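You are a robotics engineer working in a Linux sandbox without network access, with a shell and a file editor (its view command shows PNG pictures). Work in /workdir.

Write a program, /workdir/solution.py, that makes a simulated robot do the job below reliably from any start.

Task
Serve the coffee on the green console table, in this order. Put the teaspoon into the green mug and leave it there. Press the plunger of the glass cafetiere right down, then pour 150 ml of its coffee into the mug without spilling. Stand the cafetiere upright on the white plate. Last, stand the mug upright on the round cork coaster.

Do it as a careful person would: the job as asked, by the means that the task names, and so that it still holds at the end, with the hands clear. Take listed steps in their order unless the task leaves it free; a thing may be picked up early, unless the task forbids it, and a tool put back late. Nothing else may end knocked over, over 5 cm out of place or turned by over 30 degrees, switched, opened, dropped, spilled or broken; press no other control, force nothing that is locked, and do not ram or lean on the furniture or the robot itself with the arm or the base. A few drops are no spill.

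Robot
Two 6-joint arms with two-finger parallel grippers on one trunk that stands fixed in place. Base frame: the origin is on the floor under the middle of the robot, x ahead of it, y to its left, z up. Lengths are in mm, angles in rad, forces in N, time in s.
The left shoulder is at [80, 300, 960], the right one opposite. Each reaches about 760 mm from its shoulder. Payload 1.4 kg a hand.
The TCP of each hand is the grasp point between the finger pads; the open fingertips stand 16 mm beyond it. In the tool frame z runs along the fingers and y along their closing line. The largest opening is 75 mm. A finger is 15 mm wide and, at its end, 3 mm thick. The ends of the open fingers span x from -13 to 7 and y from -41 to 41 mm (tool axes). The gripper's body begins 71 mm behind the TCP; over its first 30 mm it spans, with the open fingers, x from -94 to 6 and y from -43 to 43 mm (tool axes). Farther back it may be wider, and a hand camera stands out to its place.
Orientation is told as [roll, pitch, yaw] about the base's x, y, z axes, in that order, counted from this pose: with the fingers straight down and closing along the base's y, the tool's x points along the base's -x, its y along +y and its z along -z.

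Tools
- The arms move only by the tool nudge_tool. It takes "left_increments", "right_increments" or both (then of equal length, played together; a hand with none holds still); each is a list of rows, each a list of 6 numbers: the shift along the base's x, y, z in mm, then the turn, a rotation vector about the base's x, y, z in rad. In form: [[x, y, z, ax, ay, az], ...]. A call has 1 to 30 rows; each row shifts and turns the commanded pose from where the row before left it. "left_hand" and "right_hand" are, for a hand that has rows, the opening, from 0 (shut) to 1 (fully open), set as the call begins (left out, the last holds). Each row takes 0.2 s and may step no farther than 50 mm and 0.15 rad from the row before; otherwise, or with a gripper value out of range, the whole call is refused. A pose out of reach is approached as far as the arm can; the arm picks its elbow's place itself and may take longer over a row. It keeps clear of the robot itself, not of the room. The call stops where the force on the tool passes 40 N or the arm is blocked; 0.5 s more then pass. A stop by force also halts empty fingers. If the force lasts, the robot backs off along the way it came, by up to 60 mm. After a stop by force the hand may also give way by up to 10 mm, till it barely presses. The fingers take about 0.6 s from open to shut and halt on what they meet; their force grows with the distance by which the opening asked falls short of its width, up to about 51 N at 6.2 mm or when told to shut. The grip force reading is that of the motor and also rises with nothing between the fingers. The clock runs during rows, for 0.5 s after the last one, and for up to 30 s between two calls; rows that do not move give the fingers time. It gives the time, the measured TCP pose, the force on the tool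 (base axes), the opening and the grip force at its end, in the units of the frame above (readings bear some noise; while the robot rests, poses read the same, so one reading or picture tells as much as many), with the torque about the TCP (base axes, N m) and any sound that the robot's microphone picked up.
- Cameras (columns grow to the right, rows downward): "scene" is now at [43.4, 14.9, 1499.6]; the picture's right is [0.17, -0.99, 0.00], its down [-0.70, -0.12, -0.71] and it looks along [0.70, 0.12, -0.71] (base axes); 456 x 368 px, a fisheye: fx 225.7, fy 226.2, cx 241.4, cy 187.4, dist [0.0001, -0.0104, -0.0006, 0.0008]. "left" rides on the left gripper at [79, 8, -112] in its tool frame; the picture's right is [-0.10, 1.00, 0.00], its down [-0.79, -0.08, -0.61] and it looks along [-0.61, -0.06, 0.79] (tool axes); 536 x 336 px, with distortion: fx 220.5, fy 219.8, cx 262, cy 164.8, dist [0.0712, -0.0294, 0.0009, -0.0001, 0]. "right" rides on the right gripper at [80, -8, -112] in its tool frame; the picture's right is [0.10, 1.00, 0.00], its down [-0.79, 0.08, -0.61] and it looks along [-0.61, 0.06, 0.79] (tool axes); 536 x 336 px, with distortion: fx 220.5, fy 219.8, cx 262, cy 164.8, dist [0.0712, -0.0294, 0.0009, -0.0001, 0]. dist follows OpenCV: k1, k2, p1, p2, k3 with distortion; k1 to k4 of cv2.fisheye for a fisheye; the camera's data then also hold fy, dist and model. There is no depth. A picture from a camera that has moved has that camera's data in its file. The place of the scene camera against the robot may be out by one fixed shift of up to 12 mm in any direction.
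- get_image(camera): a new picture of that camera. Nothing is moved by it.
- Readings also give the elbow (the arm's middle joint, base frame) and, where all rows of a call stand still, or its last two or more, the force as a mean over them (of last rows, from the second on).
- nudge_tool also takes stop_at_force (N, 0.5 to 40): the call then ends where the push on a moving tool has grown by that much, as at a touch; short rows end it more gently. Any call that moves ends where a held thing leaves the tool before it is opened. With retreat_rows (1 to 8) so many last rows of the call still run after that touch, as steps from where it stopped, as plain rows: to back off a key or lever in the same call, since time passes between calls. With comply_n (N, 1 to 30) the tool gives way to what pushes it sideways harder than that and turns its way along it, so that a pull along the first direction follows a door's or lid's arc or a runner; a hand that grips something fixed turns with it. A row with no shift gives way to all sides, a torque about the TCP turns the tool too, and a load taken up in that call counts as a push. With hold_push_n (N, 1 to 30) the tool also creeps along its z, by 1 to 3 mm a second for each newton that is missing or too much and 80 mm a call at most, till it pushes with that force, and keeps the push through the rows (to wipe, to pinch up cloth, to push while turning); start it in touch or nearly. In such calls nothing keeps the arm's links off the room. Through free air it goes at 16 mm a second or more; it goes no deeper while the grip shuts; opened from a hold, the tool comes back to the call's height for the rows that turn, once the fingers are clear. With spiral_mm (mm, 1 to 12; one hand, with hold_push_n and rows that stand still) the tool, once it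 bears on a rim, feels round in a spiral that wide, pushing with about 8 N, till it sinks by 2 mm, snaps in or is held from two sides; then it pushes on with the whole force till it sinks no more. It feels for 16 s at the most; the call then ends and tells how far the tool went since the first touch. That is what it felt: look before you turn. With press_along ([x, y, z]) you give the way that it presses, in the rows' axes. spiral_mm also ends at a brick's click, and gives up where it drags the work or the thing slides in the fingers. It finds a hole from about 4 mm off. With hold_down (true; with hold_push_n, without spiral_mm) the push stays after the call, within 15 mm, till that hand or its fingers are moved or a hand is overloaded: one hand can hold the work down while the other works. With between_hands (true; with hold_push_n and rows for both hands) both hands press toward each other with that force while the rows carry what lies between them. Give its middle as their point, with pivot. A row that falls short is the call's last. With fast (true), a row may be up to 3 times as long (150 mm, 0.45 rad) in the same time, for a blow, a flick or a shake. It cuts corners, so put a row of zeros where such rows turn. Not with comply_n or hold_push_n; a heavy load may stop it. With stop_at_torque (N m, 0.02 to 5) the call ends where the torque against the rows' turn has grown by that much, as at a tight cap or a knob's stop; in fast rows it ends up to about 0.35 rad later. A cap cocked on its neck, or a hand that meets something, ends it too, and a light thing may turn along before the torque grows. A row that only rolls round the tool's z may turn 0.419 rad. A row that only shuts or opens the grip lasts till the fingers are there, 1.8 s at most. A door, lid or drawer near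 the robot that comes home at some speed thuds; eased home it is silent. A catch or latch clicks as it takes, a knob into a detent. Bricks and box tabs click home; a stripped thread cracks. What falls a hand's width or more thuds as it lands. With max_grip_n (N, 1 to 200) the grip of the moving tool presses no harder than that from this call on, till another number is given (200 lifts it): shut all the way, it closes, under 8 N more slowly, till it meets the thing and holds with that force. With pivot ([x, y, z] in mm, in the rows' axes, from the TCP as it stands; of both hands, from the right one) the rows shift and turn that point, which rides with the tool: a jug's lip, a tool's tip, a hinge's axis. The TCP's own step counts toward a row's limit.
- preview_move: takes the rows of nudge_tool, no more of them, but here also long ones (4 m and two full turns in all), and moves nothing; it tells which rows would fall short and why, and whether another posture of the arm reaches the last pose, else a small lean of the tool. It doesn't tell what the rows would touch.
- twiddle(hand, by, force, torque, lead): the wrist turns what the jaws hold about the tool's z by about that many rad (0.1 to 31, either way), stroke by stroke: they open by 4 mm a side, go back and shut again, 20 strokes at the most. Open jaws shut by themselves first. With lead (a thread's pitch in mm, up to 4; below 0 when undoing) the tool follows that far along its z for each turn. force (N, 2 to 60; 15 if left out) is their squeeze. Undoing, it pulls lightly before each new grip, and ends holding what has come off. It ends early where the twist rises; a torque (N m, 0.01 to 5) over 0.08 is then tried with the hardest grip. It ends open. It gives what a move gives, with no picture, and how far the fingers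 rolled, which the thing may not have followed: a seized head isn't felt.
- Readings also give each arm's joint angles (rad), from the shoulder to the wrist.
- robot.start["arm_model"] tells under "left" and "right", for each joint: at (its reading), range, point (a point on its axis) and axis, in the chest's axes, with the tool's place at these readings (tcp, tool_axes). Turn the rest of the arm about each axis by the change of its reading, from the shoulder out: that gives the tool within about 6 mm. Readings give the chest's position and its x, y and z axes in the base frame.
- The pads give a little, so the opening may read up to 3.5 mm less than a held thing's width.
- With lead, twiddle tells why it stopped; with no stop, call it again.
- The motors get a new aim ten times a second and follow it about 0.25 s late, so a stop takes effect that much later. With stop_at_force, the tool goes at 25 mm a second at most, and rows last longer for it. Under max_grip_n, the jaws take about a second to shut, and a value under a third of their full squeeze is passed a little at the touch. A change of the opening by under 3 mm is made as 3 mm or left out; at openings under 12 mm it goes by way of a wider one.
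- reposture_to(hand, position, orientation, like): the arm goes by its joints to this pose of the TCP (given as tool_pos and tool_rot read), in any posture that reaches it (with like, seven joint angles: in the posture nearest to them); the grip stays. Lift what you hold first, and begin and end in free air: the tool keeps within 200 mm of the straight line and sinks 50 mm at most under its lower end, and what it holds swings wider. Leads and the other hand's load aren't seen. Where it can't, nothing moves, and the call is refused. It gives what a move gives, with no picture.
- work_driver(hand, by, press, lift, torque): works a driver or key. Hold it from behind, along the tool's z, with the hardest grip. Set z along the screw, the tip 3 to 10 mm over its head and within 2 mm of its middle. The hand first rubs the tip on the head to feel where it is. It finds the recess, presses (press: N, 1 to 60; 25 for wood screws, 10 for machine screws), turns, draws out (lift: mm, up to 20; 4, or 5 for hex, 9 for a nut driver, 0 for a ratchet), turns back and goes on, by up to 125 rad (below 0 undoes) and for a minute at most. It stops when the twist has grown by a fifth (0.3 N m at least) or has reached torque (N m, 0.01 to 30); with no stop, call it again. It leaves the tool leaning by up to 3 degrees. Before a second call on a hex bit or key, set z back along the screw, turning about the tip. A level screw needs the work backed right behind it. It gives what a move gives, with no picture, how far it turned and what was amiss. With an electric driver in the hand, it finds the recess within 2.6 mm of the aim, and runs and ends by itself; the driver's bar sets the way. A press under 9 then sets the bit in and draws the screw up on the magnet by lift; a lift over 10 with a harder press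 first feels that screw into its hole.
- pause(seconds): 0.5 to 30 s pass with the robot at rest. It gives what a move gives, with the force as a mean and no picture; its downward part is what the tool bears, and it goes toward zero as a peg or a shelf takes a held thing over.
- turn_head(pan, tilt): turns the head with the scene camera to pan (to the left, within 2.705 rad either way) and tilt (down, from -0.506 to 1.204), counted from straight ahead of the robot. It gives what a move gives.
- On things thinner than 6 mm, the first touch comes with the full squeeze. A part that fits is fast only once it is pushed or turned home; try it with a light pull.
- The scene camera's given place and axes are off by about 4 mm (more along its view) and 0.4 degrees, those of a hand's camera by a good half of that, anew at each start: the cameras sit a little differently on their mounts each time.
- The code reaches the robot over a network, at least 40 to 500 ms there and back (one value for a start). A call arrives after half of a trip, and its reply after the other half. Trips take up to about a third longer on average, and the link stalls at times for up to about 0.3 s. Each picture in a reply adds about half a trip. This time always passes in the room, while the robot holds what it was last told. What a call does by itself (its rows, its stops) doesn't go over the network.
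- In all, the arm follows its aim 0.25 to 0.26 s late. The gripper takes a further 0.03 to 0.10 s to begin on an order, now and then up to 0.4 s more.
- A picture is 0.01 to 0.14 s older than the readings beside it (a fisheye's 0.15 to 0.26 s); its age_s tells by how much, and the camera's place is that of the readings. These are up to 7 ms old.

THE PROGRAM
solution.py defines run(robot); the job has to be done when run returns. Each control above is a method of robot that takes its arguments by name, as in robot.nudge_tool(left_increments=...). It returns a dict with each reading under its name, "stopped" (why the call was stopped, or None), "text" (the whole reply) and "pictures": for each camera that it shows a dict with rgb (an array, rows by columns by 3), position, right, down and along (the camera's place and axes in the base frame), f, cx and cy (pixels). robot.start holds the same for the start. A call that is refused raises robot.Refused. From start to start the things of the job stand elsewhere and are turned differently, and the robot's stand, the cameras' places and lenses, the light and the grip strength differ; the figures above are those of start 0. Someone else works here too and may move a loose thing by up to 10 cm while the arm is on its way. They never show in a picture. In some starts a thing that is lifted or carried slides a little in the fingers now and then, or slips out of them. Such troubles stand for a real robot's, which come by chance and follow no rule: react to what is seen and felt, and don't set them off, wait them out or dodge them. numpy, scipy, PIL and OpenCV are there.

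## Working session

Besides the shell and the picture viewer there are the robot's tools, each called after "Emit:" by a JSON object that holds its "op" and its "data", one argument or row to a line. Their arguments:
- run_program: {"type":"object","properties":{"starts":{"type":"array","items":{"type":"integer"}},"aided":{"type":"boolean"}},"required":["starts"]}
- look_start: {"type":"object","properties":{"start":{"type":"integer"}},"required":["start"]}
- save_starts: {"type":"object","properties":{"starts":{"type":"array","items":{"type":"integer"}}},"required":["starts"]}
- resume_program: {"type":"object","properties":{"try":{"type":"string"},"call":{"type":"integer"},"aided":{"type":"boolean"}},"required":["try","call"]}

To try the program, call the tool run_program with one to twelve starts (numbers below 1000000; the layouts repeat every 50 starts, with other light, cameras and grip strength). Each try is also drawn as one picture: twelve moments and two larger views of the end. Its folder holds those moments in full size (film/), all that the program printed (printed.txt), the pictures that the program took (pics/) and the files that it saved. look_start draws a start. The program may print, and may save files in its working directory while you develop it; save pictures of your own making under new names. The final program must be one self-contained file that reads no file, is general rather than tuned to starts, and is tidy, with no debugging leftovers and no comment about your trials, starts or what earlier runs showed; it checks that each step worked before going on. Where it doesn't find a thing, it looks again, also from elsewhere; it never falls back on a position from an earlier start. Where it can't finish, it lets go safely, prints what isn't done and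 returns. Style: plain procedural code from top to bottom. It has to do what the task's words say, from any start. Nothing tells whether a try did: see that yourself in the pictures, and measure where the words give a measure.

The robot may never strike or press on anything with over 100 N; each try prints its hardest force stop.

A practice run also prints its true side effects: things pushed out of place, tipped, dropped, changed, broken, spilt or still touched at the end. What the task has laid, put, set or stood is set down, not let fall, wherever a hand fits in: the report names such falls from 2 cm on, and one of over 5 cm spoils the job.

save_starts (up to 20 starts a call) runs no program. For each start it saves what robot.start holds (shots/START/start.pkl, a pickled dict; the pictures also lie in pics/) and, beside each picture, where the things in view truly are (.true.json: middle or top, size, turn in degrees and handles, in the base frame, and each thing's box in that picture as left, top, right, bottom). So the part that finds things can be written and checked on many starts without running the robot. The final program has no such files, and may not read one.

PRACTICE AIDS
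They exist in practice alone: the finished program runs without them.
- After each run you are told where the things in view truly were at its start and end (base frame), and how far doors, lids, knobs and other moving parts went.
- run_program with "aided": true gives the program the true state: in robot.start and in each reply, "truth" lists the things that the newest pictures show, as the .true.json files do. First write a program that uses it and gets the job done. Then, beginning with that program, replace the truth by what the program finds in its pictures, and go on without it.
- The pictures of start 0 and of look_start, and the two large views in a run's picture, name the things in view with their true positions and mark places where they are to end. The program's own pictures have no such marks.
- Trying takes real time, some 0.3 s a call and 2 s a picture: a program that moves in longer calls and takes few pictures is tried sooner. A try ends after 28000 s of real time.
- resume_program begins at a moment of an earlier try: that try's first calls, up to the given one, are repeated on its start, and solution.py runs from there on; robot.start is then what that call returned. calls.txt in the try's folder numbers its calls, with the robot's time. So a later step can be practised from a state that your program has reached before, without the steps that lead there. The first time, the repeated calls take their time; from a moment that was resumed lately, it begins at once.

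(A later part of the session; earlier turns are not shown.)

```bash
cd /workdir; cat src/p6.py src/p9.py src/dev.py src/x0.py src/x2.py; cat lg.sh build.sh
```

```text
# ---------------------------------------------------------------- pouring

LIP = np.array([-46.0, 0.0, 167.0])
WANTED_ML, ENOUGH_ML = 150.0, 140.0
FIRST_TILT, LAST_TILT = 45 * DEG, 92 * DEG


def pouring_frame(mug, side, tilt):
    """The cafetiere's frame when it is tilted so far toward the mug from this side (the bearing of its handle)."""
    axes = spin(UP * side) @ spin(-EY * tilt)
    out, height = 20 + 57 * ramp(tilt, FIRST_TILT, 0), max(LIFT["pot"] + 167 * np.cos(tilt), 112 + 45 * np.cos(tilt))
    return mug + out * toward(side) + height * UP - axes @ LIP, axes


def give(hand, pose, load):
    """By how many mm the command must lead a pose to bear a load."""
    q = joints_for(hand, pose)
    return length(tool_pose(hand, q + sag(hand, q, *load))[0] - pose[0])


def best_pour(s, spot):
    """(cost, side) of the best way to pour into the mug, were it standing at this spot."""
    mug, best = np.r_[spot[:2], TABLE], (np.inf, None)
    solids = obstacles(s, ["pot", "mug"])
    for side in np.arange(-125, -64, 10) * DEG:
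        frames = [pouring_frame(mug, side, tilt) for tilt in (0, FIRST_TILT, 88 * DEG)]
        poses = [compose(frame, POT_GRIP) for frame in frames]
        crowded = np.max(ramp(np.abs(wrap(spot[2] + sticking_out(s) - side)), 85 * DEG, 50 * DEG))
        cost = 2 * crowded + (side + 95 * DEG) ** 2 + 3 * ramp(give("right", poses[1], POT_LOAD), 58, 74)
        if crowded < 1 and cost < best[0]:
            spare = ease("right", poses, solids, 12, 20, POT_LOAD)
            spare = min(spare, room_beside("pot", np.r_[frames[0][0][:2], side], 10, solids) / 15)
            if spare > 0.2:
                best = min(best, (cost + 2 * (1 - spare), side))
    return best


def place_mug(s):
    """See to it that the mug stands where it can be filled and lets the cafetiere be taken. True if it did before."""
    cost_of_staying = best_pour(s, s.x[SLOT["mug"]])[0] + best_twist(s)[0]
    if cost_of_staying < 2.5:
        return True
    move = best_mug_move(s)
    if move[0] + 0.5 >= cost_of_staying:
        return cost_of_staying < np.inf
    move_mug(s, move)
    return False


def face_handle(s):
    """Turn the cafetiere till the right hand can take its handle. True if it could before."""
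    cost, angle = best_twist(s)
    if angle:
        twist_pot(s, angle)
    return cost < np.inf and not angle


def take_pot(s):
    """Grip the cafetiere's handle. Whether the right hand has it."""
    if not close_in(s, "right", "pot", POT_GRIP, POT_STANDOFFS, POT_GAP):
        return False
    settle(s, "right")
    slide(s, "right", compose(thing_pose(s, "pot"), POT_GRIP), 9)
    settle(s, "right", 4, 1)
    set_fingers(s, "right", 0)
    hold(s, "right", "pot", POT_GRIP, (POT_LOAD[0] - 0.0098 * s.poured, POT_LOAD[1]))
    return still_holds(s, "right")


def tilting(s, side, start, end):
    """The cafetiere's frames from one tilt (left out) to another, over the mug."""
    tilts = np.linspace(start, end, max(4, int(abs(end - start) / (4.5 * DEG))) + 1)[1:]
    return [pouring_frame(place(s, "mug"), side, tilt) for tilt in tilts]


def pouring_spot(s, side):
    return np.r_[pouring_frame(place(s, "mug"), side, 0)[0][:2], side]


def way_to_mug(s):
    """(side, frames): how to bring the held cafetiere to the mug and tilt it till it almost pours; None if that is barred."""
    side = best_pour(s, s.x[SLOT["mug"]])[1]
    way = side and low_way(s, "right", s.x[SLOT["pot"]], pouring_spot(s, side), LIFT["pot"])
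    return way and (side, way + tilting(s, side, 0, FIRST_TILT))


def pouring_balls(s, side, way):
    """Balls that cover the right arm and the cafetiere on their way to the mug and all through the pour."""
    balls = []
    for frame in (way + tilting(s, side, FIRST_TILT, LAST_TILT))[::3]:
        balls += [arm_balls("right", joints_for("right", compose(frame, POT_GRIP)), 12),
                  np.c_[frame[0] + np.outer([150, KNOB_DOWN], frame[1][:, 2]), [62, 14]]]
    return np.vstack(balls)


def watch_pour(s):
    """Note how full the mug is and how the cafetiere has slid in the fingers. False if either does not show."""
    arm, view = s.arm["right"], take(s, "left")
    mug, frame = mug_in_view(s, view), held_frame(s, "right")
    if mug is None:
        return False
    poured = coffee_in_mug(s, view, mug)
    arm.weight, s.poured = arm.weight - 0.0098 * (poured - s.poured), poured
    slid, strength = find_part(s, view, "knob", knob_outline(KNOB_DOWN, 16), shifted(frame, mug - place(s, "mug")), 10.0)
    if strength > 0.3 and length(slid) > 6:
        arm.grip = shifted(arm.grip, -0.5 * slid @ frame[1])
    return strength > 0.25


def pour_on(s, side, tilt):
    """Tilt the cafetiere on from this tilt, in ever smaller steps, till the mug has its coffee. Gives the last tilt."""
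    before = [s.poured] * 2
    while tilt < LAST_TILT and (watch_pour(s) or watch_pour(s)):
        missing, gain = WANTED_ML - s.poured, max(0.0, (s.poured - before[-2]) / 2)
        before.append(s.poured)
        if missing < 0.5 + 0.3 * gain:
            break
        if pose_error(s, "right") > 9:
            learn_trim(s, "right")
        start, tilt = tilt, tilt + np.clip((missing - gain) / 60, 0.12, 1.3) * DEG
        if not haul(s, "right", tilting(s, side, start, tilt)):
            break
    return tilt


def fill_mug(s, side):
    """Pour, hold back and read the level once it is calm; top up if that is short. Gives the last tilt."""
    tilt = FIRST_TILT
    for _ in range(3):
        tilt = pour_on(s, side, tilt)
        back = max(FIRST_TILT, tilt - 14 * DEG)
        haul(s, "right", tilting(s, side, tilt, back))
        s.reading = s.robot.pause(seconds=2.5)
        if not watch_pour(s) or s.poured > WANTED_ML - 6 or tilt >= LAST_TILT:
            return back
        tilt -= 0.5 * DEG
        haul(s, "right", tilting(s, side, back, tilt - 4 * DEG) + tilting(s, side, tilt - 4 * DEG, tilt))
    return tilt


def plate_spot(s):
    """The spot on the plate at which the right arm holds the cafetiere most easily; None if it cannot get there."""
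    solids, plans = obstacles(s, ["pot"]), []
    for angle in np.arange(-160, -39, 10) * DEG:
        spot = np.r_[place(s, "plate")[:2], angle]
        poses = [compose(frame_at(s, spot, lift), shifted(POT_GRIP, shift))
                 for lift, shift in ((30, 0 * UP), (0, 0 * UP), (0, POT_STANDOFFS[0]))]
        spare = min(ease("right", poses[:1], solids, 12, 10, POT_LOAD), ease("right", poses, solids, POT_GAP, 10))
        if spare > -0.5:
            plans.append((give("right", poses[0], POT_LOAD) / 30 - 2 * spare, spot))
    return cheapest(plans)[1]


def pour_coffee(s):
    """One attempt at the pour or at what it needs first; the cafetiere goes on to the plate in the same grip."""
    if not (place_mug(s) and face_handle(s)):
        return False
    plan = take_pot(s) and way_to_mug(s)
    plan = plan and peep(s, -20 * DEG, pouring_balls(s, *plan)) and way_to_mug(s)
    if plan and haul(s, "right", plan[1]):
        side = plan[0]
        settle(s, "right", 4, 2)
        back = tilting(s, side, fill_mug(s, side), 0)
        rises = np.linspace(0, LIFT["plate"] - LIFT["pot"], len(back))
        stand_on(s, "right", "plate", lambda: plate_spot(s) if s.poured > ENOUGH_ML else None, pouring_spot(s, side),
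                 [shifted(frame, rise * UP) for frame, rise in zip(back, rises)])
    elif s.held:
        release(s, "right")
    return s.poured > ENOUGH_ML


def pot_onto_plate(s):
    """One attempt at standing the cafetiere on the plate, unless it stands there."""
    if length(place(s, "plate")[:2] - place(s, "pot")[:2]) < 20:
        return True
    if face_handle(s) and take_pot(s):
        stand_on(s, "right", "plate", lambda: plate_spot(s), s.x[SLOT["pot"]].copy())
    elif s.held:
        release(s, "right")
    return False


# ---------------------------------------------------------------- the job

def begin(robot):
    """The program's state, with both hands raised from the table."""
    start = robot.start
    s = SimpleNamespace(robot=robot, reading=start, x=np.zeros(len(SPREAD)), cov=np.diag(SPREAD ** 2), known=set(),
                        handled=set(), held=None, seen={}, base=dict.fromkeys(THINGS, TABLE), knob=KNOB_UP, lean=None,
                        poured=0.0, detours=0, pan=None, clutter=np.zeros((0, 5)), views=[], first_views=[], mount={}, arm={})
    for hand in SIDE:
        pose = read_pose(start, hand)
        s.mount[hand] = compose(inverse(pose), camera_as_read(start["pictures"][hand]))
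        s.arm[hand] = SimpleNamespace(command=pose, goal=pose, trim=np.zeros(6), way=np.zeros(6), weight=0.0, load=0.0,
                                      centre=np.zeros(3), grip=None, planned=None, home=None, balls=NO_BALLS)
    for hand in SIDE:
        x, y, z = s.arm[hand].goal[0]
        slide(s, hand, (np.array([x - 15, y, max(z, TABLE + 108)]), aim(0, 72 * DEG)), 30)
    s.first_views = [take(s, hand) for hand in SIDE]
    return s


def serve(s):
    """The last step's attempt: it ends only when one look shows the cafetiere and the mug in their places."""
    return pot_onto_plate(s) and mug_onto_coaster(s)


def achieve(s, attempt, tries):
    """Look at the table and make an attempt, again and again till it tells that its step is done."""
    for _ in range(tries):
        if not (survey(s) or survey(s)):
            return False
        if attempt(s):
            return True
    return False


def run(robot):
    s = begin(robot)
    steps = [(spoon_into_mug, 8, "the teaspoon is not in the mug"), (press_plunger, 6, "the plunger is not pressed down"),
             (pour_coffee, 14, "the 150 ml are not poured"), (pot_onto_plate, 8, "the cafetiere is not on the plate"),
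             (serve, 8, "the mug is not on the coaster")]
    for i, (attempt, tries, _) in enumerate(steps):
        if not achieve(s, attempt, tries):
            print("Not done: " + "; ".join(step[2] for step in steps[i:]) + ".")
            break
    for hand in SIDE:
        rest(s, hand)


# ================================================================ DEV ONLY
import pickle, time, traceback
np.set_printoptions(precision=1, suppress=True, linewidth=200)
_LOG = open('log.txt', 'w')
_S = [None]
_N = [0]; _moves = []
def log(*a):
    s = _S[0]
    print('%6.1f' % (s.reading['time'] if s else 0), *a, file=_LOG, flush=True)
def _fmt(v):
    if isinstance(v, (bool, np.bool_, str, type(None))): return str(v)
    if isinstance(v, (float, np.floating)): return '%.2f' % v
    if isinstance(v, np.ndarray) and v.size <= 6: return str(v.round(2))
    if isinstance(v, tuple) and len(v) == 2 and isinstance(v[1], np.ndarray) and v[1].shape == (3, 3):
        z, x = v[1][:, 2], v[1][:, 0]
        h, p = np.arctan2(z[1], z[0]), -np.arcsin(z[2]); m = aim(h, p).T @ v[1]
        return '<%s h%.0f p%.0f r%.0f>' % (v[0].round(0), h / DEG, p / DEG, np.arctan2(m[1, 0], m[0, 0]) / DEG)
    if isinstance(v, tuple) and len(v) <= 4: return '(' + ','.join(_fmt(k) for k in v) + ')'
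    if isinstance(v, int): return str(v)
    return '_'
_depth = [0]
def _trace(name):
    if name not in globals(): return
    f = globals()[name]
    def g(s, *a, **k):
        _S[0] = s
        log('  ' * _depth[0] + name, *map(_fmt, a), *('%s=%s' % (i, _fmt(j)) for i, j in k.items()))
        _depth[0] += 1
        try: r = f(s, *a, **k)
        finally: _depth[0] -= 1
        if r is not None: log('  ' * _depth[0] + '->', name, _fmt(r))
        return r
    globals()[name] = g
_follow, _refine, _take, _support = follow, refine, take, support
def follow(s, hand, poses, weights=None, **o):
    _S[0] = s
    r = _follow(s, hand, poses, weights, **o)
    t = true_pose(s, hand); R = s.reading; A = s.arm[hand]; q = joints_for(hand, poses[-1])
    _moves.append((hand, len(poses), q, true_joints(s, hand), A.way.copy(), A.trim.copy(), sag(hand, q, A.weight, A.centre), A.weight, s.held, R[hand + '_finger_gap'], R['time']))
    log('  ' * _depth[0] + '.', hand[0], len(poses), _fmt(poses[-1]), 'err', t[0] - poses[-1][0], turn_between(poses[-1][1], t[1]) / DEG,
        'lag %.0f' % length(read_pose(R, hand)[0] - s.arm[hand].command[0]), 'F', R[hand + '_force'], 'gap', R[hand + '_finger_gap'], R[hand + '_gripper_force'],
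        'w%.1f' % s.arm[hand].weight, r or '', R.get('sound') or '')
    return r
_views = []
def take(s, camera):
    v = _take(s, camera); _N[0] += 1; v.n = _N[0]
    _views.append((camera, v.picture, {k: u for k, u in s.reading.items() if k != 'pictures'}, s.x.copy(), s.cov.copy(), set(s.known), s.knob, dict(s.base), dict(held=s.held, clutter=s.clutter, lean=s.lean, arm=pickle.loads(pickle.dumps(s.arm)), goals={h: s.arm[h].goal for h in SIDE})))
    log('  ' * _depth[0] + 'pic', len(_views) - 1, camera)
    return v
def refine(s, view, names):
    x0 = s.x.copy(); _refine(s, view, names); d = s.x - x0
    log('  ' * _depth[0] + 'refine', view.name, ' '.join('%s %s/%.2f' % (n[:3], (d[SLOT[n]] / [1, 1, DEG]), _support(s, [view], n, s.x[SLOT[n]])) for n in names),
        s.x[SLOT[view.name]] / DEG if view.name != 'scene' else '')
def where(s):
    log('AT', ' '.join('%s %s' % (n, s.x[SLOT[n]] / [1, 1, DEG]) for n in sorted(s.known)), 'knob', s.knob, 'lean', s.lean and round(s.lean / DEG), 'ml %.0f' % s.poured)
def snap(s, tag):
    where(s)
    d = {k: v for k, v in vars(s).items() if k != 'robot'}
    pickle.dump(d, open('snap_%s.pkl' % tag, 'wb')); log('SNAP', tag, 'calls', s.robot.n)
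class _Count:
    def __init__(self, r): self.r, self.n, self.start, self.Refused = r, 0, r.start, r.Refused
    def __getattr__(self, k):
        def f(**a):
            self.n += 1; return getattr(self.r, k)(**a)
        return f
def restore(robot, path):
    s = SimpleNamespace(robot=robot, **pickle.load(open('/workdir/runs/' + path, 'rb'))); _S[0] = s; return s
for _n in '''undisturbed measure close_in travel set_fingers pick_spoon relay_spoon dip_spoon spoon_into_mug locate let_go press_plunger take_knob push_home knob_height twist_pot move_mug set_down mug_onto_coaster place_mug has_moved lift_mug peep pour_on take_pot fill_mug stand_on release pour_coffee pot_onto_plate'''.split() + TRACE.split(): _trace(_n)
_survey, _K = survey, [0]
def survey(s):
    r = _survey(s); _K[0] += 1; snap(s, str(_K[0])); return r
_ml, _part, _lean = coffee_in_mug, find_part, spoon_lean
def coffee_in_mug(s, v, m):
    r = _ml(s, v, m); log('  ' * _depth[0] + 'ML %.0f' % r, 'tilt %.1f' % (np.arccos(held_frame(s, 'right')[1][2, 2]) / DEG) if s.held else ''); return r
def find_part(s, v, n, *a):
    r = _part(s, v, n, *a); log('  ' * _depth[0] + 'part', n, r[0], '%.2f' % r[1]); return r
def spoon_lean(s, v, m):
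    r = _lean(s, v, m); log('  ' * _depth[0] + 'LEAN', r and round(r / DEG)); return r
_run = run
def run(robot):
    robot = _Count(robot)
    try: dev_run(robot)
    except Exception:
        log(traceback.format_exc()); print(traceback.format_exc()[-400:])
    finally:
        if _S[0]: where(_S[0]); pickle.dump((_views, _S[0].mount), open('views.pkl', 'wb')); pickle.dump(_moves, open('moves.pkl', 'wb'))

TRACE = ''
def dev_run(robot): _run(robot)

TRACE = ''
def dev_run(robot):
    import glob
    best = None
    for f in glob.glob('/workdir/runs/02[34]_start[25]/snap_*.pkl'):
        d = pickle.load(open(f, 'rb'))
        e = abs(d['reading']['time'] - robot.start['time']) + length(np.array(d['reading']['left_tool_pos']) - robot.start['left_tool_pos'])
        if best is None or e < best[0]: best = (e, f)
    s = restore(robot, best[1].split('runs/')[1]); s.last_view = {}; s.reading = robot.start
    print(best)
    s.known.discard('pot'); s.seen = {}; s.handled = set(s.known); survey(s)
    p = peeping_pose(s)
    for d in ([0, 0, 0],):
        travel(s, 'left', shifted(p, np.array(d, float)), 0)
        v = take(s, 'left'); ok = measure(s, v, 'mug'); print(ok, 'level %.1f' % coffee_level(s, v), 'ml %.0f' % coffee_in_mug(s))
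    rest(s, 'left')
    grip = mug_grips(s)[0][1]
    close_in(s, "left", "mug", grip, [grip[1] @ MUG_RETREAT + 15 * UP], MUG_GAP)
    slide(s, "left", compose(thing_pose(s, "mug"), grip), 9)
    set_fingers(s, "left", 0)
    poses, weights, held = lifting(s, "left", "mug", grip, mug_load(s, grip), 120)
    follow(s, 'left', poses, weights)
    g = s.arm['left'].goal
    goal = np.array([470., 300, 1150]), aim(0, 20 * DEG)
    slide(s, 'left', goal)
    side = np.sign(grip[0] @ grip[1][:, 1])
    slide(s, 'left', (goal[0], aim(0, -10 * DEG, -side * 112 * DEG)))
    take(s, 'left'); take(s, 'scene')
    robot.pause(seconds=15)
    take(s, 'left')
#!/bin/bash
# lg.sh RUN_START [from_t to_t] : condensed log
awk -v a=${2:-0} -v b=${3:-99999} '$1+0>=a && $1+0<=b' runs/$1/log.txt | grep -v -E "refine|locate|undisturbed$|undisturbed True|measure _|measure True|close_in True| set_fingers (left|right)" | sed -E 's/ +/ /g; s/\. / /g; s/\[ /[/g; s/\.\]/]/g; s/, /,/g; s/ \]/]/g' | cut -c1-${W:-170}
#!/bin/bash
# build.sh            -> final ; build.sh exp.py -> dev build with exp.py (defines TRACE, dev_run)
cd /workdir
if [ -z "$1" ]; then cat src/p[1-9].py > solution.py; else cat src/p[1-9].py "$1" src/dev.py > solution.py; fi
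python -m py_compile solution.py && wc -l solution.py
```

```bash
cd /workdir; ./lg.sh 030_start143 | head -150
```

```text
 1.6  l 5 <[291 298 1020] h0 p72 r0> err [-0.7 0.4 0.3] [-0.1 0 -0.2] lag 4 F [-0.5,0.8,-2.0] gap 75.1 0.2 w0.0 
 3.2  r 5 <[293 -299 1020] h0 p72 r-0> err [-1.5 0.5 -0.4] [0 0 -0.2] lag 5 F [-2.1,0.4,-4.2] gap 75.1 0.0 w0.0 
 3.2 pic 0 left
 3.2 pic 1 right
 3.2 travel left <[310 410 1100] h-25 p38 r0> gap=0
 7.1  l 14 <[310 410 1100] h-25 p38 r-0> err [-0.6 0.1 -2] [-0.1 0.4 -0.2] lag 3 F [-0.7,-4.2,-4.0] gap 0.0 37.9 w0.0 
 7.1 travel right <[310 -410 1100] h25 p38 r-0> gap=0
 10.7  r 14 <[310 -410 1100] h25 p38 r0> err [-0.7 -0.4 -1.9] [0.5 0.7 0.1] lag 3 F [0.9,1.7,-1.8] gap 0.0 37.2 w0.0 
 12.0 pic 2 scene
 12.0 pic 3 left
 12.0 pic 4 right
 12.0 AT coaster [703.5 268.4 -4] mug [532.3 166.8 81.9] plate [526.5 -363.2 -0.2] pot [528.8 -91.4 -133.2] spoon [643.7 70.5 13.6] knob 327.0 lean None ml 0
 12.0 SNAP 1 calls 10
 12.0 spoon_into_mug
 12.0 move_mug (inf,None,None)
 12.0 -> spoon_into_mug False
 12.0 pic 5 scene
 12.0 pic 6 left
 12.0 pic 7 right
 12.0 AT coaster [704.6 267.7 -4] mug [532.9 166.3 81.5] plate [525.8 -364.2 -0.3] pot [528.6 -92.3 -133.2] spoon [644 69.6 13.4] knob 327.0 lean None ml 0
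 12.0 SNAP 2 calls 13
 12.0 spoon_into_mug
 12.0 pick_spoon left <[-74 3 16] h-14 p49 r-18>
 12.0 close_in left spoon <[-74 3 16] h-14 p49 r-18> _ 26.00
 12.0 travel left <[527 46 950] h-1 p49 r-18> 26.00
 55.3  l 29 <[527 46 950] h-1 p49 r-18> err [-0.7 -1 3] [-0.2 -0.2 -0.1] lag 6 F [-7.3,5.7,-2.1] gap 25.9 0.1 w0.0 
 55.3 pic 8 scene
 55.3 pic 9 right
 55.3 pic 10 left
 55.3 -> measure False
 55.3 -> close_in False
 55.3 -> pick_spoon False
 55.3 -> spoon_into_mug False
 55.3 travel left <[310 410 1100] h-25 p38 r0> gap=0
 66.0  l 33 <[310 410 1100] h-25 p38 r-0> err [-2.3 -1.6 -1.3] [-0.3 0.3 -0.1] lag 1 F [0.8,3.4,4.0] gap 0.0 41.7 w0.0 
 66.0 pic 11 scene
 66.0 pic 12 left
 66.0 pic 13 right
 66.0 AT coaster [705.1 267.6 -3.9] mug [533.2 166.1 81.2] plate [525.5 -364.5 -0.4] pot [528.6 -92.8 -133.2] spoon [701.4 57.9 11.7] knob 327.0 lean None ml 0
 66.0 SNAP 3 calls 22
 66.0 spoon_into_mug
 66.0 move_mug (1.29,<[-40 5 92] h-97 p48 r-0>,[475 52 1.4])
 66.0 lift_mug <[-40 5 92] h-97 p48 r-0>
 66.0 close_in left mug <[-40 5 92] h-97 p48 r-0> _ 36.00
 66.0 travel left <[491 136 1077] h-16 p48 r0> 36.00
 81.9  l 25 <[491 136 1077] h-16 p48 r-0> err [-0 -0.1 0.2] [-0.2 -0.1 -0] lag 4 F [-0.6,0.8,0.4] gap 35.9 0.0 w0.0 
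 81.9 pic 14 scene
 81.9 pic 15 right
 81.9 pic 16 left
 84.8  l 4 <[506 132 1023] h-17 p48 r0> err [-1.4 -1.2 0.9] [-0.2 -0.2 0] lag 8 F [2.4,-1.1,2.5] gap 35.9 0.1 w0.0 
 86.0  l 3 <[522 127 1004] h-17 p48 r0> err [-1.7 -1.3 2.2] [-0 -0.2 -0.3] lag 6 F [-6.1,1.3,-2.7] gap 35.9 0.1 w0.0 
 87.4 -> set_fingers 5.90
 89.1  l 5 <[522 127 1024] h-13 p48 r6> err [-2.2 0.9 -2.5] [-0 0.4 -0] lag 26 F [-9.3,4.6,-8.6] gap 5.9 53.9 w3.4 
 89.1 -> lift_mug True
 92.8  l 15 <[464 13 1024] h-11 p48 r6> err [-1.5 -1.5 2.5] [-0.2 -0.2 -0.2] lag 18 F [-6.2,6.0,-7.7] gap 5.9 53.7 w3.4 
 93.6  l 1 <[464 13 1024] h-11 p48 r6> err [-0.6 0.6 0.7] [0.2 0.2 0.1] lag 18 F [-6.3,5.5,-7.3] gap 5.9 54.2 w3.1 
 93.6 set_down left [475 52 1.4]
 93.6 pic 17 left
 96.6  l 10 <[466 10 1004] h-16 p48 r0> err [0.7 3.3 4.6] [0.5 -0.9 0.5] lag 5 F [3.6,-4.2,3.1] gap 5.9 54.3 w0.0 
 96.6 release left
 96.6 let_go left 36.00 [-15 0 -65]
 97.4  l 1 <[466 10 1004] h-16 p48 r0> err [1 3.3 4.3] [0.6 -0.7 0.5] lag 8 F [-5.1,4.5,-2.7] gap 5.9 53.9 w0.0 
 98.8 -> set_fingers 35.90
 100.4  l 5 <[435 19 1062] h-16 p48 r0> err [1.6 -0.4 -1.6] [-0.1 0.1 -0] lag 8 F [4.3,-3.4,1.8] gap 35.9 0.0 w0.0 
 100.4 -> spoon_into_mug False
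 100.4 travel left <[310 410 1100] h-25 p38 r0> gap=0
 107.2  l 30 <[310 410 1100] h-25 p38 r-0> err [-1.8 -1.9 0.7] [0 0.2 0.2] lag 2 F [1.7,1.8,2.5] gap 0.0 41.2 w0.0 
 107.2 pic 18 scene
 107.2 pic 19 left
 107.2 pic 20 right
 107.2 AT coaster [705.7 266.4 -3.9] mug [480.2 50.3 88] plate [525.3 -365.1 -0.5] pot [528.8 -94.1 -133.5] spoon [700.6 57.6 11.9] knob 327.0 lean None ml 0
 107.2 SNAP 4 calls 41
 107.2 spoon_into_mug
 107.2 move_mug (1.45,<[-36 19 92] h-119 p48 r-0>,[500 108 1.5])
 107.2 lift_mug <[-36 19 92] h-119 p48 r-0>
 107.2 close_in left mug <[-36 19 92] h-119 p48 r-0> _ 36.00
 107.2 travel left <[432 32 1077] h-31 p48 r-0> 36.00
 130.3  l 27 <[432 32 1077] h-31 p48 r-0> err [0.3 -2.4 4.4] [-0.6 -0.5 -0.1] lag 4 F [2.0,-1.7,3.2] gap 35.9 0.2 w0.0 
 130.3 pic 21 scene
 130.3 pic 22 right
 130.3 pic 23 left
 133.7  l 4 <[442 24 1023] h-33 p48 r-0> err [-1.4 -0.9 2.6] [-0.1 -0.3 0.1] lag 9 F [0.9,-1.0,2.7] gap 35.9 0.1 w0.0 
 134.9  l 3 <[456 15 1004] h-33 p48 r-0> err [-0.7 -1.4 2.8] [0 -0.2 -0.1] lag 5 F [-6.6,3.7,-2.9] gap 35.9 0.0 w0.0 
 136.5 -> set_fingers 6.20
 138.1  l 5 <[456 15 1024] h-28 p48 r6> err [-1.9 -1.4 2.7] [-0.1 -0.1 -0.2] lag 21 F [-4.1,4.0,-6.1] gap 6.2 54.3 w3.4 
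 138.1 -> lift_mug True
 141.7  l 15 <[479 73 1024] h-26 p48 r6> err [0.5 -2.7 -1.4] [-0.1 0.2 -0.3] lag 26 F [6.1,-5.3,0.2] gap 6.2 53.9 w3.4 
 142.5  l 1 <[479 73 1024] h-26 p48 r6> err [0.2 -0.8 -0.3] [0.1 -0.3 -0.3] lag 27 F [3.2,-3.1,-1.7] gap 6.2 54.2 w3.6 
 142.5 set_down left [500 108 1.5]
 142.5 pic 24 left
 145.8  l 10 <[478 70 1003] h-31 p48 r-0> err [2.6 3.9 4] [0.4 -1 0.5] lag 5 F [4.3,-1.8,3.6] gap 6.2 53.4 w0.0 
 145.8 release left
 145.8 let_go left 36.00 [-15 0 -65]
 146.6  l 1 <[478 70 1003] h-31 p48 r-0> err [1.9 2.8 3.6] [0.3 -0.9 0.4] lag 14 F [2.3,1.1,3.6] gap 6.2 54.3 w0.0 
 148.0 -> set_fingers 36.20
 149.6  l 5 <[451 87 1062] h-31 p48 r-0> err [-1.7 0.1 -1.4] [-0 0.3 -0.1] lag 8 F [-0.3,0.3,-2.7] gap 36.2 0.0 w0.0 
 149.6 -> spoon_into_mug False
 149.6 travel left <[310 410 1100] h-25 p38 r0> gap=0
 155.0  l 23 <[310 410 1100] h-25 p38 r-0> err [-1.3 -4 0] [-0.1 0.2 0.1] lag 2 F [1.6,-0.5,2.8] gap 0.0 39.1 w0.0 
 155.0 pic 25 scene
 155.0 pic 26 left
 155.0 pic 27 right
 155.0 AT coaster [705.9 266.6 -3.9] mug [500.3 108.3 83.9] plate [525.1 -364.8 -0.7] pot [528.6 -93.7 -133.4] spoon [700.6 57.5 11.7] knob 327.0 lean None ml 0
 155.0 SNAP 5 calls 60
 155.0 spoon_into_mug
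 155.0 move_mug (1.49,<[-39 12 92] h-107 p48 r0>,[500 80 1.5])
 155.0 lift_mug <[-39 12 92] h-107 p48 r0>
 155.0 close_in left mug <[-39 12 92] h-107 p48 r0> _ 36.00
 155.0 travel left <[454 84 1077] h-24 p48 r0> 36.00
 177.5  l 25 <[454 84 1077] h-24 p48 r0> err [0.5 -1.3 1.3] [-0.2 -0.2 -0.2] lag 3 F [-5.9,5.4,-5.9] gap 35.9 0.1 w0.0 
 177.5 pic 28 scene
 177.5 pic 29 right
 177.5 pic 30 left
 180.8  l 4 <[469 77 1023] h-23 p48 r0> err [0.4 -1.3 1.3] [-0.2 -0.1 -0.1] lag 7 F [3.5,-1.8,4.5] gap 35.9 0.0 w0.0 
 182.0  l 3 <[485 71 1004] h-23 p48 r0> err [-0.8 -1.2 1.5] [0 -0.3 -0.1] lag 5 F [-2.5,2.6,-1.0] gap 35.9 0.0 w0.0 
 183.6 -> set_fingers 5.90
 185.2  l 5 <[485 71 1024] h-18 p48 r6> err [-0.3 -1.5 2.5] [-0 -0.3 -0.2] lag 19 F [2.1,-0.2,-2.4] gap 5.9 53.8 w3.4 
 185.2 -> lift_mug True
 188.8  l 15 <[484 43 1024] h-19 p48 r6> err [-1.5 -2.4 2.5] [-0.2 -0.3 0.2] lag 20 F [-7.9,6.6,-7.8] gap 5.9 53.4 w3.4 
 189.6  l 1 <[484 43 1024] h-19 p48 r6> err [-0.7 -0.9 3] [-0.3 -0.1 -0.3] lag 18 F [-2.2,0.4,-2.9] gap 5.9 54.5 w3.2 
 190.4  l 1 <[484 43 1024] h-19 p48 r6> err [0.7 -0.2 -2.8] [0.4 0.3 0.1] lag 18 F [-5.8,2.1,-5.6] gap 5.9 53.4 w2.9 
 190.4 set_down left [500 80 1.5]
 190.4 pic 31 left
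 193.3  l 10 <[484 36 1001] h-24 p48 r-0> err [3.3 3.5 5] [0.4 -1.2 0.5] lag 5 F [3.3,-2.5,4.4] gap 5.9 54.0 w0.0 
 193.3 release left
 193.3 let_go left 36.00 [-15 0 -65]
 194.1  l 1 <[484 36 1001] h-24 p48 r-0> err [2.2 2.3 4.4] [0.4 -1.1 0.4] lag 15 F [-3.8,5.0,-0.8] gap 5.9 53.7 w0.0 
 195.5 -> set_fingers 35.90
 197.1  l 5 <[455 49 1059] h-24 p48 r-0> err [1.5 -2 -2.8] [0.2 0.1 0.1] lag 9 F [0.5,1.1,-3.1] gap 35.9 0.0 w0.0 
 197.1 -> spoon_into_mug False
 197.1 travel left <[310 410 1100] h-25 p38 r0> gap=0
 203.3  l 27 <[310 410 1100] h-25 p38 r-0> err [-1.5 -2.1 0.5] [0.6 -0.5 -0.1] lag 3 F [2.3,3.2,4.2] gap 0.0 41.9 w0.0 
 203.3 pic 32 scene
 203.3 pic 33 left
 203.3 pic 34 right
 203.3 AT coaster [705.9 266.2 -3.8] mug [504 78.5 85.1] plate [524.9 -365 -0.8] pot [528.5 -93.8 -133.4] spoon [700.6 57.2 11.9] knob 327.0 lean None ml 0
 203.3 SNAP 6 calls 80
 203.3 spoon_into_mug
 203.3 move_mug (2.36,<[-38 15 92] h-112 p48 r0>,[525 136 1.5])
 203.3 lift_mug <[-38 15 92] h-112 p48 r0>
 203.3 close_in left mug <[-38 15 92] h-112 p48 r0> _ 36.00
 203.3 travel left <[457 57 1077] h-27 p48 r0> 36.00
 227.0  l 27 <[457 57 1077] h-27 p48 r0> err [0.6 -3.2 4.5] [-0.5 -0.7 0.1] lag 4 F [-7.4,6.3,-7.6] gap 35.9 0.0 w0.0 
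 227.0 pic 35 scene
 227.0 pic 36 right
 227.0 pic 37 left
 229.9  l 4 <[471 50 1023] h-27 p48 r0> err [-1.5 -1.3 2.9] [-0.3 -0.2 0.1] lag 10 F [0.1,-0.6,3.2] gap 35.9 0.0 w0.0 
 231.1  l 3 <[486 42 1004] h-27 p48 r0> err [-0.8 -1.1 2.7] [-0.4 -0.3 -0.1] lag 5 F [-3.5,2.1,-1.3] gap 35.9 0.0 w0.0 
 232.5 -> set_fingers 6.20
 234.1  l 5 <[486 42 1024] h-22 p48 r6> err [-0.7 -1.1 1.7] [-0.1 0 -0.2] lag 21 F [-4.0,4.3,-6.5] gap 6.2 54.7 w3.4 
```

```bash
cd /workdir; for r in 100 102 108 114 119 123 144; do echo == $r; grep -E "ML" runs/030_start$r/log.txt | awk '{printf "%s/%s ", $3, $5}'; echo; tail -1 runs/030_start$r/log.txt | cut -c1-200; done; ls runs/030_start143
```

```text
== 100
0/ 0/1.7 0/46.1 0/46.8 0/48.5 0/49.7 0/50.2 0/51.5 0/52.8 0/55.0 0/55.4 0/56.8 0/59.3 0/59.1 0/60.8 0/62.0 0/63.4 0/64.6 32/65.3 53/67.1 76/68.6 114/69.4 130/70.8 142/70.3 148/69.3 153/56.5 
 315.3 AT coaster [461.4 288.9   0.1] mug [458.4 291.3  24.1] plate [ 492.7 -312.4   -5.1] pot [ 495.8 -314.8  -35.1] knob 209.0 lean 31 ml 153
== 102
0/ 0/1.1 0/44.8 0/46.3 0/47.4 0/49.3 0/50.3 0/51.3 0/52.8 0/54.0 0/55.7 0/55.8 0/56.9 0/58.8 0/59.6 0/60.8 0/61.9 9/63.5 37/64.7 64/66.8 106/67.0 127/67.8 138/68.1 148/68.1 147/54.0 
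 419.8 AT coaster [640.9 308.9  -4. ] mug [639.9 310.6 161.1] plate [ 546.1 -320.3    3.2] pot [ 546.1 -324.6  -38. ] knob 209.0 lean -166 ml 147
== 108
0/ 0/1.2 0/45.4 0/46.9 0/47.9 0/49.2 0/50.6 0/51.3 0/53.2 0/53.6 0/56.2 0/56.1 0/58.8 0/59.0 0/60.8 0/61.9 1/63.0 27/64.2 65/65.6 90/66.2 119/67.1 135/68.6 144/67.8 146/68.6 156/67.6 158/54.1 
 396.7 AT coaster [458.  425.3  -2. ] mug [462.6 427.5  14.3] plate [ 487.6 -262.7   -2.1] pot [ 492.9 -257.   -31.6] knob 209.0 lean 34 ml 158
== 114
0/ 0/1.2 0/45.3 0/47.1 0/48.3 0/49.6 0/50.1 0/52.2 0/52.7 0/54.6 0/55.6 0/56.7 0/57.8 0/59.7 0/61.0 0/61.8 3/63.1 34/64.2 73/65.7 88/66.8 128/67.2 124/67.6 140/67.5 147/67.8 159/54.3 
 382.0 AT coaster [611.2 269.7   0.1] mug [613.6 267.2 149.1] plate [ 559.9 -345.4   -5.7] pot [ 564.3 -348.3  -49.7] knob 209.0 lean -144 ml 159
== 119
0/ 0/1.4 0/44.6 0/46.7 0/47.9 0/48.9 0/50.4 0/51.5 0/52.2 0/54.5 0/54.6 0/56.6 0/57.4 0/59.5 0/60.2 0/61.6 -3/62.7 12/63.8 44/64.9 82/66.3 112/67.4 130/67.9 145/68.4 157/54.4 
 442.7 AT coaster [498.2 295.2  -2. ] mug [508.  299.1 128.1] plate [ 547.3 -319.3   -3. ] pot [ 550.4 -322.3  -36.7] knob 209.0 lean -116 ml 157
== 123
0/ 0/0.9 0/45.2 0/46.8 0/48.0 0/49.5 0/50.6 0/51.9 0/53.2 0/54.5 0/56.0 0/56.3 0/58.6 0/59.0 0/61.5 -3/61.5 3/63.6 41/64.2 69/65.8 96/66.7 122/67.9 142/67.8 149/68.4 148/53.4 
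 322.2 AT coaster [494.4 425.9  -4.1] mug [506.7 428.7  14.6] plate [ 549.  -299.7   -4.4] pot [ 549.8 -294.9  -35.5] knob 209.0 lean 2 ml 148
== 144
0/ 0/0.9 0/45.5 0/46.3 0/47.9 0/49.3 0/50.5 0/51.8 0/53.3 0/54.5 0/56.0 0/56.9 0/58.5 0/59.7 0/60.4 0/61.6 0/62.9 19/64.0 56/65.3 87/66.6 109/67.0 134/68.0 135/68.0 145/68.0 154/68.2 163/53.7 
 409.3 AT coaster [529.7 304.3  -4. ] mug [528.1 306.9  -0.4] plate [ 538.1 -299.3   -1.4] pot [ 545.1 -300.6  -32.4] knob 209.0 lean 168 ml 163
calls.txt
film
film.png
log.txt
moves.pkl
pics
printed.txt
snap_1.pkl
snap_2.pkl
snap_3.pkl
snap_4.pkl
snap_5.pkl
snap_6.pkl
snap_7.pkl
snap_8.pkl
solution.py
views.pkl
```

```bash
cd /workdir; cat runs/030_start143/printed.txt | cut -c1-400; cat sim.py; cat t15.py
```

```text
Not done: the teaspoon is not in the mug; the plunger is not pressed down; the 150 ml are not poured; the cafetiere is not on the plate; the mug is not on the coaster.
# kinematic whole-program simulation with stubbed vision.  sim.py "range(50)" [chaos seed]
exec(open('/workdir/dv.py').read());exec(open('/workdir/src/p9.py').read())
import traceback,os,warnings;warnings.simplefilter('ignore')
VERB=int(os.environ.get('V',0))
class W: pass
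def table_shift(T):
    for k,y in(('middle',-140),('left',176),('right',-457)):
        if k+' console drawer' in T: c=T[k+' console drawer']['centre'];return np.array([c[0]-547,c[1]-y])
def foot_at(y):
    y=y-W.sh[1]
    return W.sh[0]+np.select([y>460,y>215,y>-235,y>-450,y>-740],[999,830,710,635,670],999)
def true_clutter():
    ys=np.arange(-660,680,40.);return np.array([(min(920,foot_at(y-18),foot_at(y+18))+35,y,35,TABLE+240,0) for y in ys])
def bare_table(s,m,r):
    P=m[:2]+np.vstack([k*r*toward(np.arange(12)*np.pi/6)[:,:2] for k in(.5,1)])
    ok=(P[:,0]>380+W.sh[0])&(P[:,0]<foot_at(P[:,1]))&(P[:,1]<460+W.sh[1])
    for n,rr in(('plate',100),('coaster',50)): ok&=length(P-W.T[n][:2])>rr
    return ok.mean()>.85
def note(*a):
    W.notes.append(' '.join(map(str,a)))
    if VERB: print(*a,flush=True)
def setr(s,hand,pose,gap=None):
    r=s.reading=dict(s.reading);r[hand+'_tool_pos']=pose[0];r[hand+'_tool_rot']=Rotation.from_matrix(pose[1]@np.diag([-1.,1,-1])).as_euler('xyz');r['stopped']=None
    if gap is not None: r[hand+'_finger_gap']=gap
def true_solids(s,ign):
    t=SimpleNamespace(known=set(W.T)-({'spoon'} if W.lean is not None or W.held=='spoon' else set()),x=s.x,knob=W.knob,lean=W.lean,clutter=true_clutter())
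    return obstacles(t,ign,W.T)
def follow(s,hand,poses,weights=None,**o):
    arm=s.arm[hand];caller=[f.name for f in traceback.extract_stack()][::-1];trav='travel' in caller[:2]
    if hand+'_hand' in o: setr(s,hand,read_pose(s.reading,hand),75*o[hand+'_hand'])
    near=min(('mug','pot','spoon'),key=lambda n:min(length((p[0][:2]-W.T[n][:2]+(70*toward(W.T[n][2])[:2] if n=='spoon' else 0))) for p in(poses[-1],arm.goal)))
    ign=[] if trav else [near]+(['spoon'] if 'dip_spoon' in caller else [])
    if W.held and W.hand==hand: ign.append(W.held)
    sol=true_solids(s,ign);oth=balls_now(s,other_hand(hand));who=[c for c in caller if c not in('follow','slide','haul','settle','g')][:2]
    worst=500;jm=9
    for p in poses:
        q=joints_for(hand,p);jm=min(jm,joint_margin(q));c=clearance(hand,q,sol,oth,finger_gap(s,hand),arm.balls if trav else NO_BALLS)
        if W.held in BODY and W.hand==hand:
            f=compose(p,inverse(arm.grip))
            if f[1][2,2]>.99 and 'set_down' not in caller and 'let_go' not in caller: c=min(c,room_beside(W.held,np.r_[f[0][:2],bearing(f[1][:,0])],f[0][2]-TABLE,sol)+0)
        worst=min(worst,c)
    if worst<0 or jm<-.02: note('!%s<%s %s c%.0f j%.2f'%(*who,hand[0],worst,jm))
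    if trav and len(poses)>45: note('long%d'%len(poses))
    W.rows+=len(poses);arm.goal=poses[-1];arm.weight=arm.weight if weights is None else weights[-1]
    lag=give(hand,poses[-1],(arm.weight,arm.centre)) if arm.weight>0 else 0
    if lag>78 and 'set_down' not in caller: note('lag%.0f<%s'%(lag,who[0]))
    setr(s,hand,poses[-1])
    if W.held and W.hand==hand:
        f=compose(poses[-1],W.inhand);W.T[W.held]=np.r_[f[0][:2],bearing(f[1][:,0]) if W.held=='spoon' else bearing(f[1][:,1])-np.pi/2];W.tilt=np.arccos(f[1][2,2]);W.f=f
        if W.chaos and W.slips and W.rng.random()<.12 and (W.held=='spoon' or W.tilt<.2) and 'set_down' not in caller and free(s,W.held,W.T[W.held]):
            note('SLIP',W.held);W.slips-=1;W.T[W.held]=W.T[W.held]+W.rng.normal(0,[4,4,.15]);W.held=None;setr(s,hand,poses[-1],0);return 'left'
    if trav and W.chaos and W.shoves and W.rng.random()<.12 and not(W.held=='pot' and W.ml<100):
        for _ in range(20):
            n=W.rng.choice([k for k in THINGS if k!=W.held and(k!='spoon' or W.lean is None)]);sp=W.T[n]+np.r_[W.rng.uniform(40,100)*toward(W.rng.uniform(0,7))[:2],0]
            if free(s,n,sp,15) and free(s,n,W.T[n]) and min(room_around(balls_now(s,h),np.array(cylinders(n,sp,W.knob))) for h in SIDE)>15:
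                note('SHOVE',n,(sp-W.T[n])[:2].round());W.T[n]=sp;W.shoves-=1;break
def free(s,n,sp,room=0):
    c=np.array(cylinders(n,sp));return room_beside(n,sp,0,true_solids(s,[n]))>room and (c[:,0]-c[:,2]).min()>380+W.sh[0] and (c[:,1]+c[:,2]).max()<460+W.sh[1]
def set_fingers(s,hand,gap):
    p=true_pose(s,hand);c=[f.name for f in traceback.extract_stack()]
    if gap==0:
        n='spoon' if 'pick_spoon' in c else 'mug' if 'lift_mug' in c else 'pot'
        if length((W.T[n]-s.x[SLOT[n]])[:2])<12:
            gap={'spoon':7,'mug':7,'pot':12}[n]
            if 'take_knob' in c: gap=24;W.k0=bearing(p[1][:,2])
            else: W.held,W.hand=n,hand;W.inhand=compose(inverse(p),(np.r_[W.T[n][:2],s.base[n]],spin(UP*W.T[n][2])))
    else:
        if 'twist_pot' in c and finger_gap(s,hand)==24: W.T['pot']=W.T['pot']+[0,0,wrap(bearing(p[1][:,2])-W.k0)]
        if W.held=='spoon' and W.f[1][2,0]<-.7: W.lean=bearing(-W.f[1][:,0])-W.T['mug'][2]
        elif W.held=='spoon' and p[0][2]>TABLE+40: note('!DROP spoon')
        W.held=None
    setr(s,hand,p,gap);return gap
def see(s,n): s.x[SLOT[n]]=W.T[n]+W.rng.normal(0,[1,1,.02])*W.chaos;s.known.add(n)
def off(s,n): return length((W.T[n]-s.x[SLOT[n]])[:2])
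def survey(s):
    for h in SIDE: rest(s,h)
    for h in SIDE:
        if not at_rest(s,h): note('!NOREST',h)
    s.known=set();s.handled=set();W.surveys+=1
    for n in THINGS:
        if n!='spoon' or W.lean is None: see(s,n)
    for n in BODY: s.base[n]=floor_at(s,s.x[SLOT[n]])
    s.clutter=true_clutter();s.views=W.views;return True
def take(s,c): return None
def undisturbed(s): return all(off(s,n)<15 for n in s.known)
def measure(s,v,n): return off(s,n)<15
def has_moved(s,n):
    if off(s,n)<15: return False
    see(s,n);return True
def check_grip(s,h): pass
def mug_in_view(s,v): return place(s,'mug')
def spoon_lean(s,v,m): return None if W.lean is None else W.lean+W.T['mug'][2]
def coffee_in_mug(s,v,m): return W.ml
def watch_pour(s): s.poured=W.ml=max(W.ml,(W.tilt/DEG-62)*18);return True
def push_home(s,hand,h,p):
    follow(s,hand,[knob_pose(s,k,h,p) for k in np.linspace(s.knob,KNOB_DOWN,8)]);W.knob=KNOB_DOWN;return 118
def knob_height(s,v): return W.knob
def traced(name,fmt=None):
    f=globals()[name]
    def g(s,*a,**k):
        t0=time.time();r=f(s,*a,**k);m=fmt(s,a,r) if fmt else name
        if m: note(m)
        if time.time()-t0>8 and name=='travel': note('slow%d'%(time.time()-t0))
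        return r
    globals()[name]=g
traced('travel',lambda s,a,r:r and '!travel '+r);traced('lay_spoon',lambda s,a,r:'relay');traced('move_mug',lambda s,a,r:'move%.1f'%a[0][0]);traced('twist_pot',lambda s,a,r:'tw%.0f'%(a[0]/DEG)+('' if r else '!'))
traced('peeping_pose',lambda s,a,r:'!nopeep' if r is None else None);traced('low_way',lambda s,a,r:'!nolow' if r is None else None);traced('plate_spot',lambda s,a,r:'!noplate' if r is None else 'pl%.0f'%(r[2]/DEG))
traced('best_pick',lambda s,a,r:'P%.1f'%r[0]);traced('best_relay',lambda s,a,r:'R%.1f'%r[0])
def simulate(i,seed):
    st,T=load(i);W.T=truth(T);W.sh=table_shift(T);W.lean=W.held=None;W.knob=KNOB_UP;W.ml=W.rows=W.surveys=0;W.notes=[];W.chaos=seed>0;W.rng=np.random.default_rng(seed*100+i);W.slips=2;W.shoves=1
    s0=state(st);s0.reading=dict(st,left_finger_gap=0);v=make_view(s0,'left',st['pictures']['left']);W.views=[None,v]
    rb=SimpleNamespace(start=st,pause=lambda **k:W.s.reading)
    b=begin
    def bb(r): W.s=b(r);return W.s
    globals()['begin']=bb;t0=time.time()
    try: run(rb)
    except Exception: note('EXC',traceback.format_exc()[-500:])
    globals()['begin']=b
    ok=W.lean is not None and abs(W.ml-150)<12 and length((W.T['pot']-W.T['plate'])[:2])<20 and length((W.T['mug']-W.T['coaster'])[:2])<15
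    n=[];[n.append(k) for k in W.notes if not n or n[-1]!=k]
    print('%2d'%i,'ok' if ok else 'FAIL','r%d s%d %ds'%(W.rows,W.surveys,time.time()-t0),'|'.join(n)[:400],flush=True)
if __name__=='__main__':
    for i in eval(sys.argv[1]): simulate(i,int(sys.argv[2]) if len(sys.argv)>2 else 0)
exec(open('/workdir/sim.py').read().split("if __name__")[0])
exec(open('/workdir/src/dev.py').read().split("def _fmt")[1].split("_depth =")[0].join(["def _fmt",""]))
for n in sys.argv[3].split(','): traced(n,lambda s,a,r,n=n:n+' '+' '.join(map(_fmt,a))+' -> '+_fmt(r))
VERB=1;simulate(int(sys.argv[1]),int(sys.argv[2]))
print({k:(v/[1,1,DEG]).round() for k,v in W.T.items()},W.sh)
```

```bash
cd /workdir; python vw.py 030_start143 1.3 2 5- 8- 10- 11-
```

```text
(no output)
```

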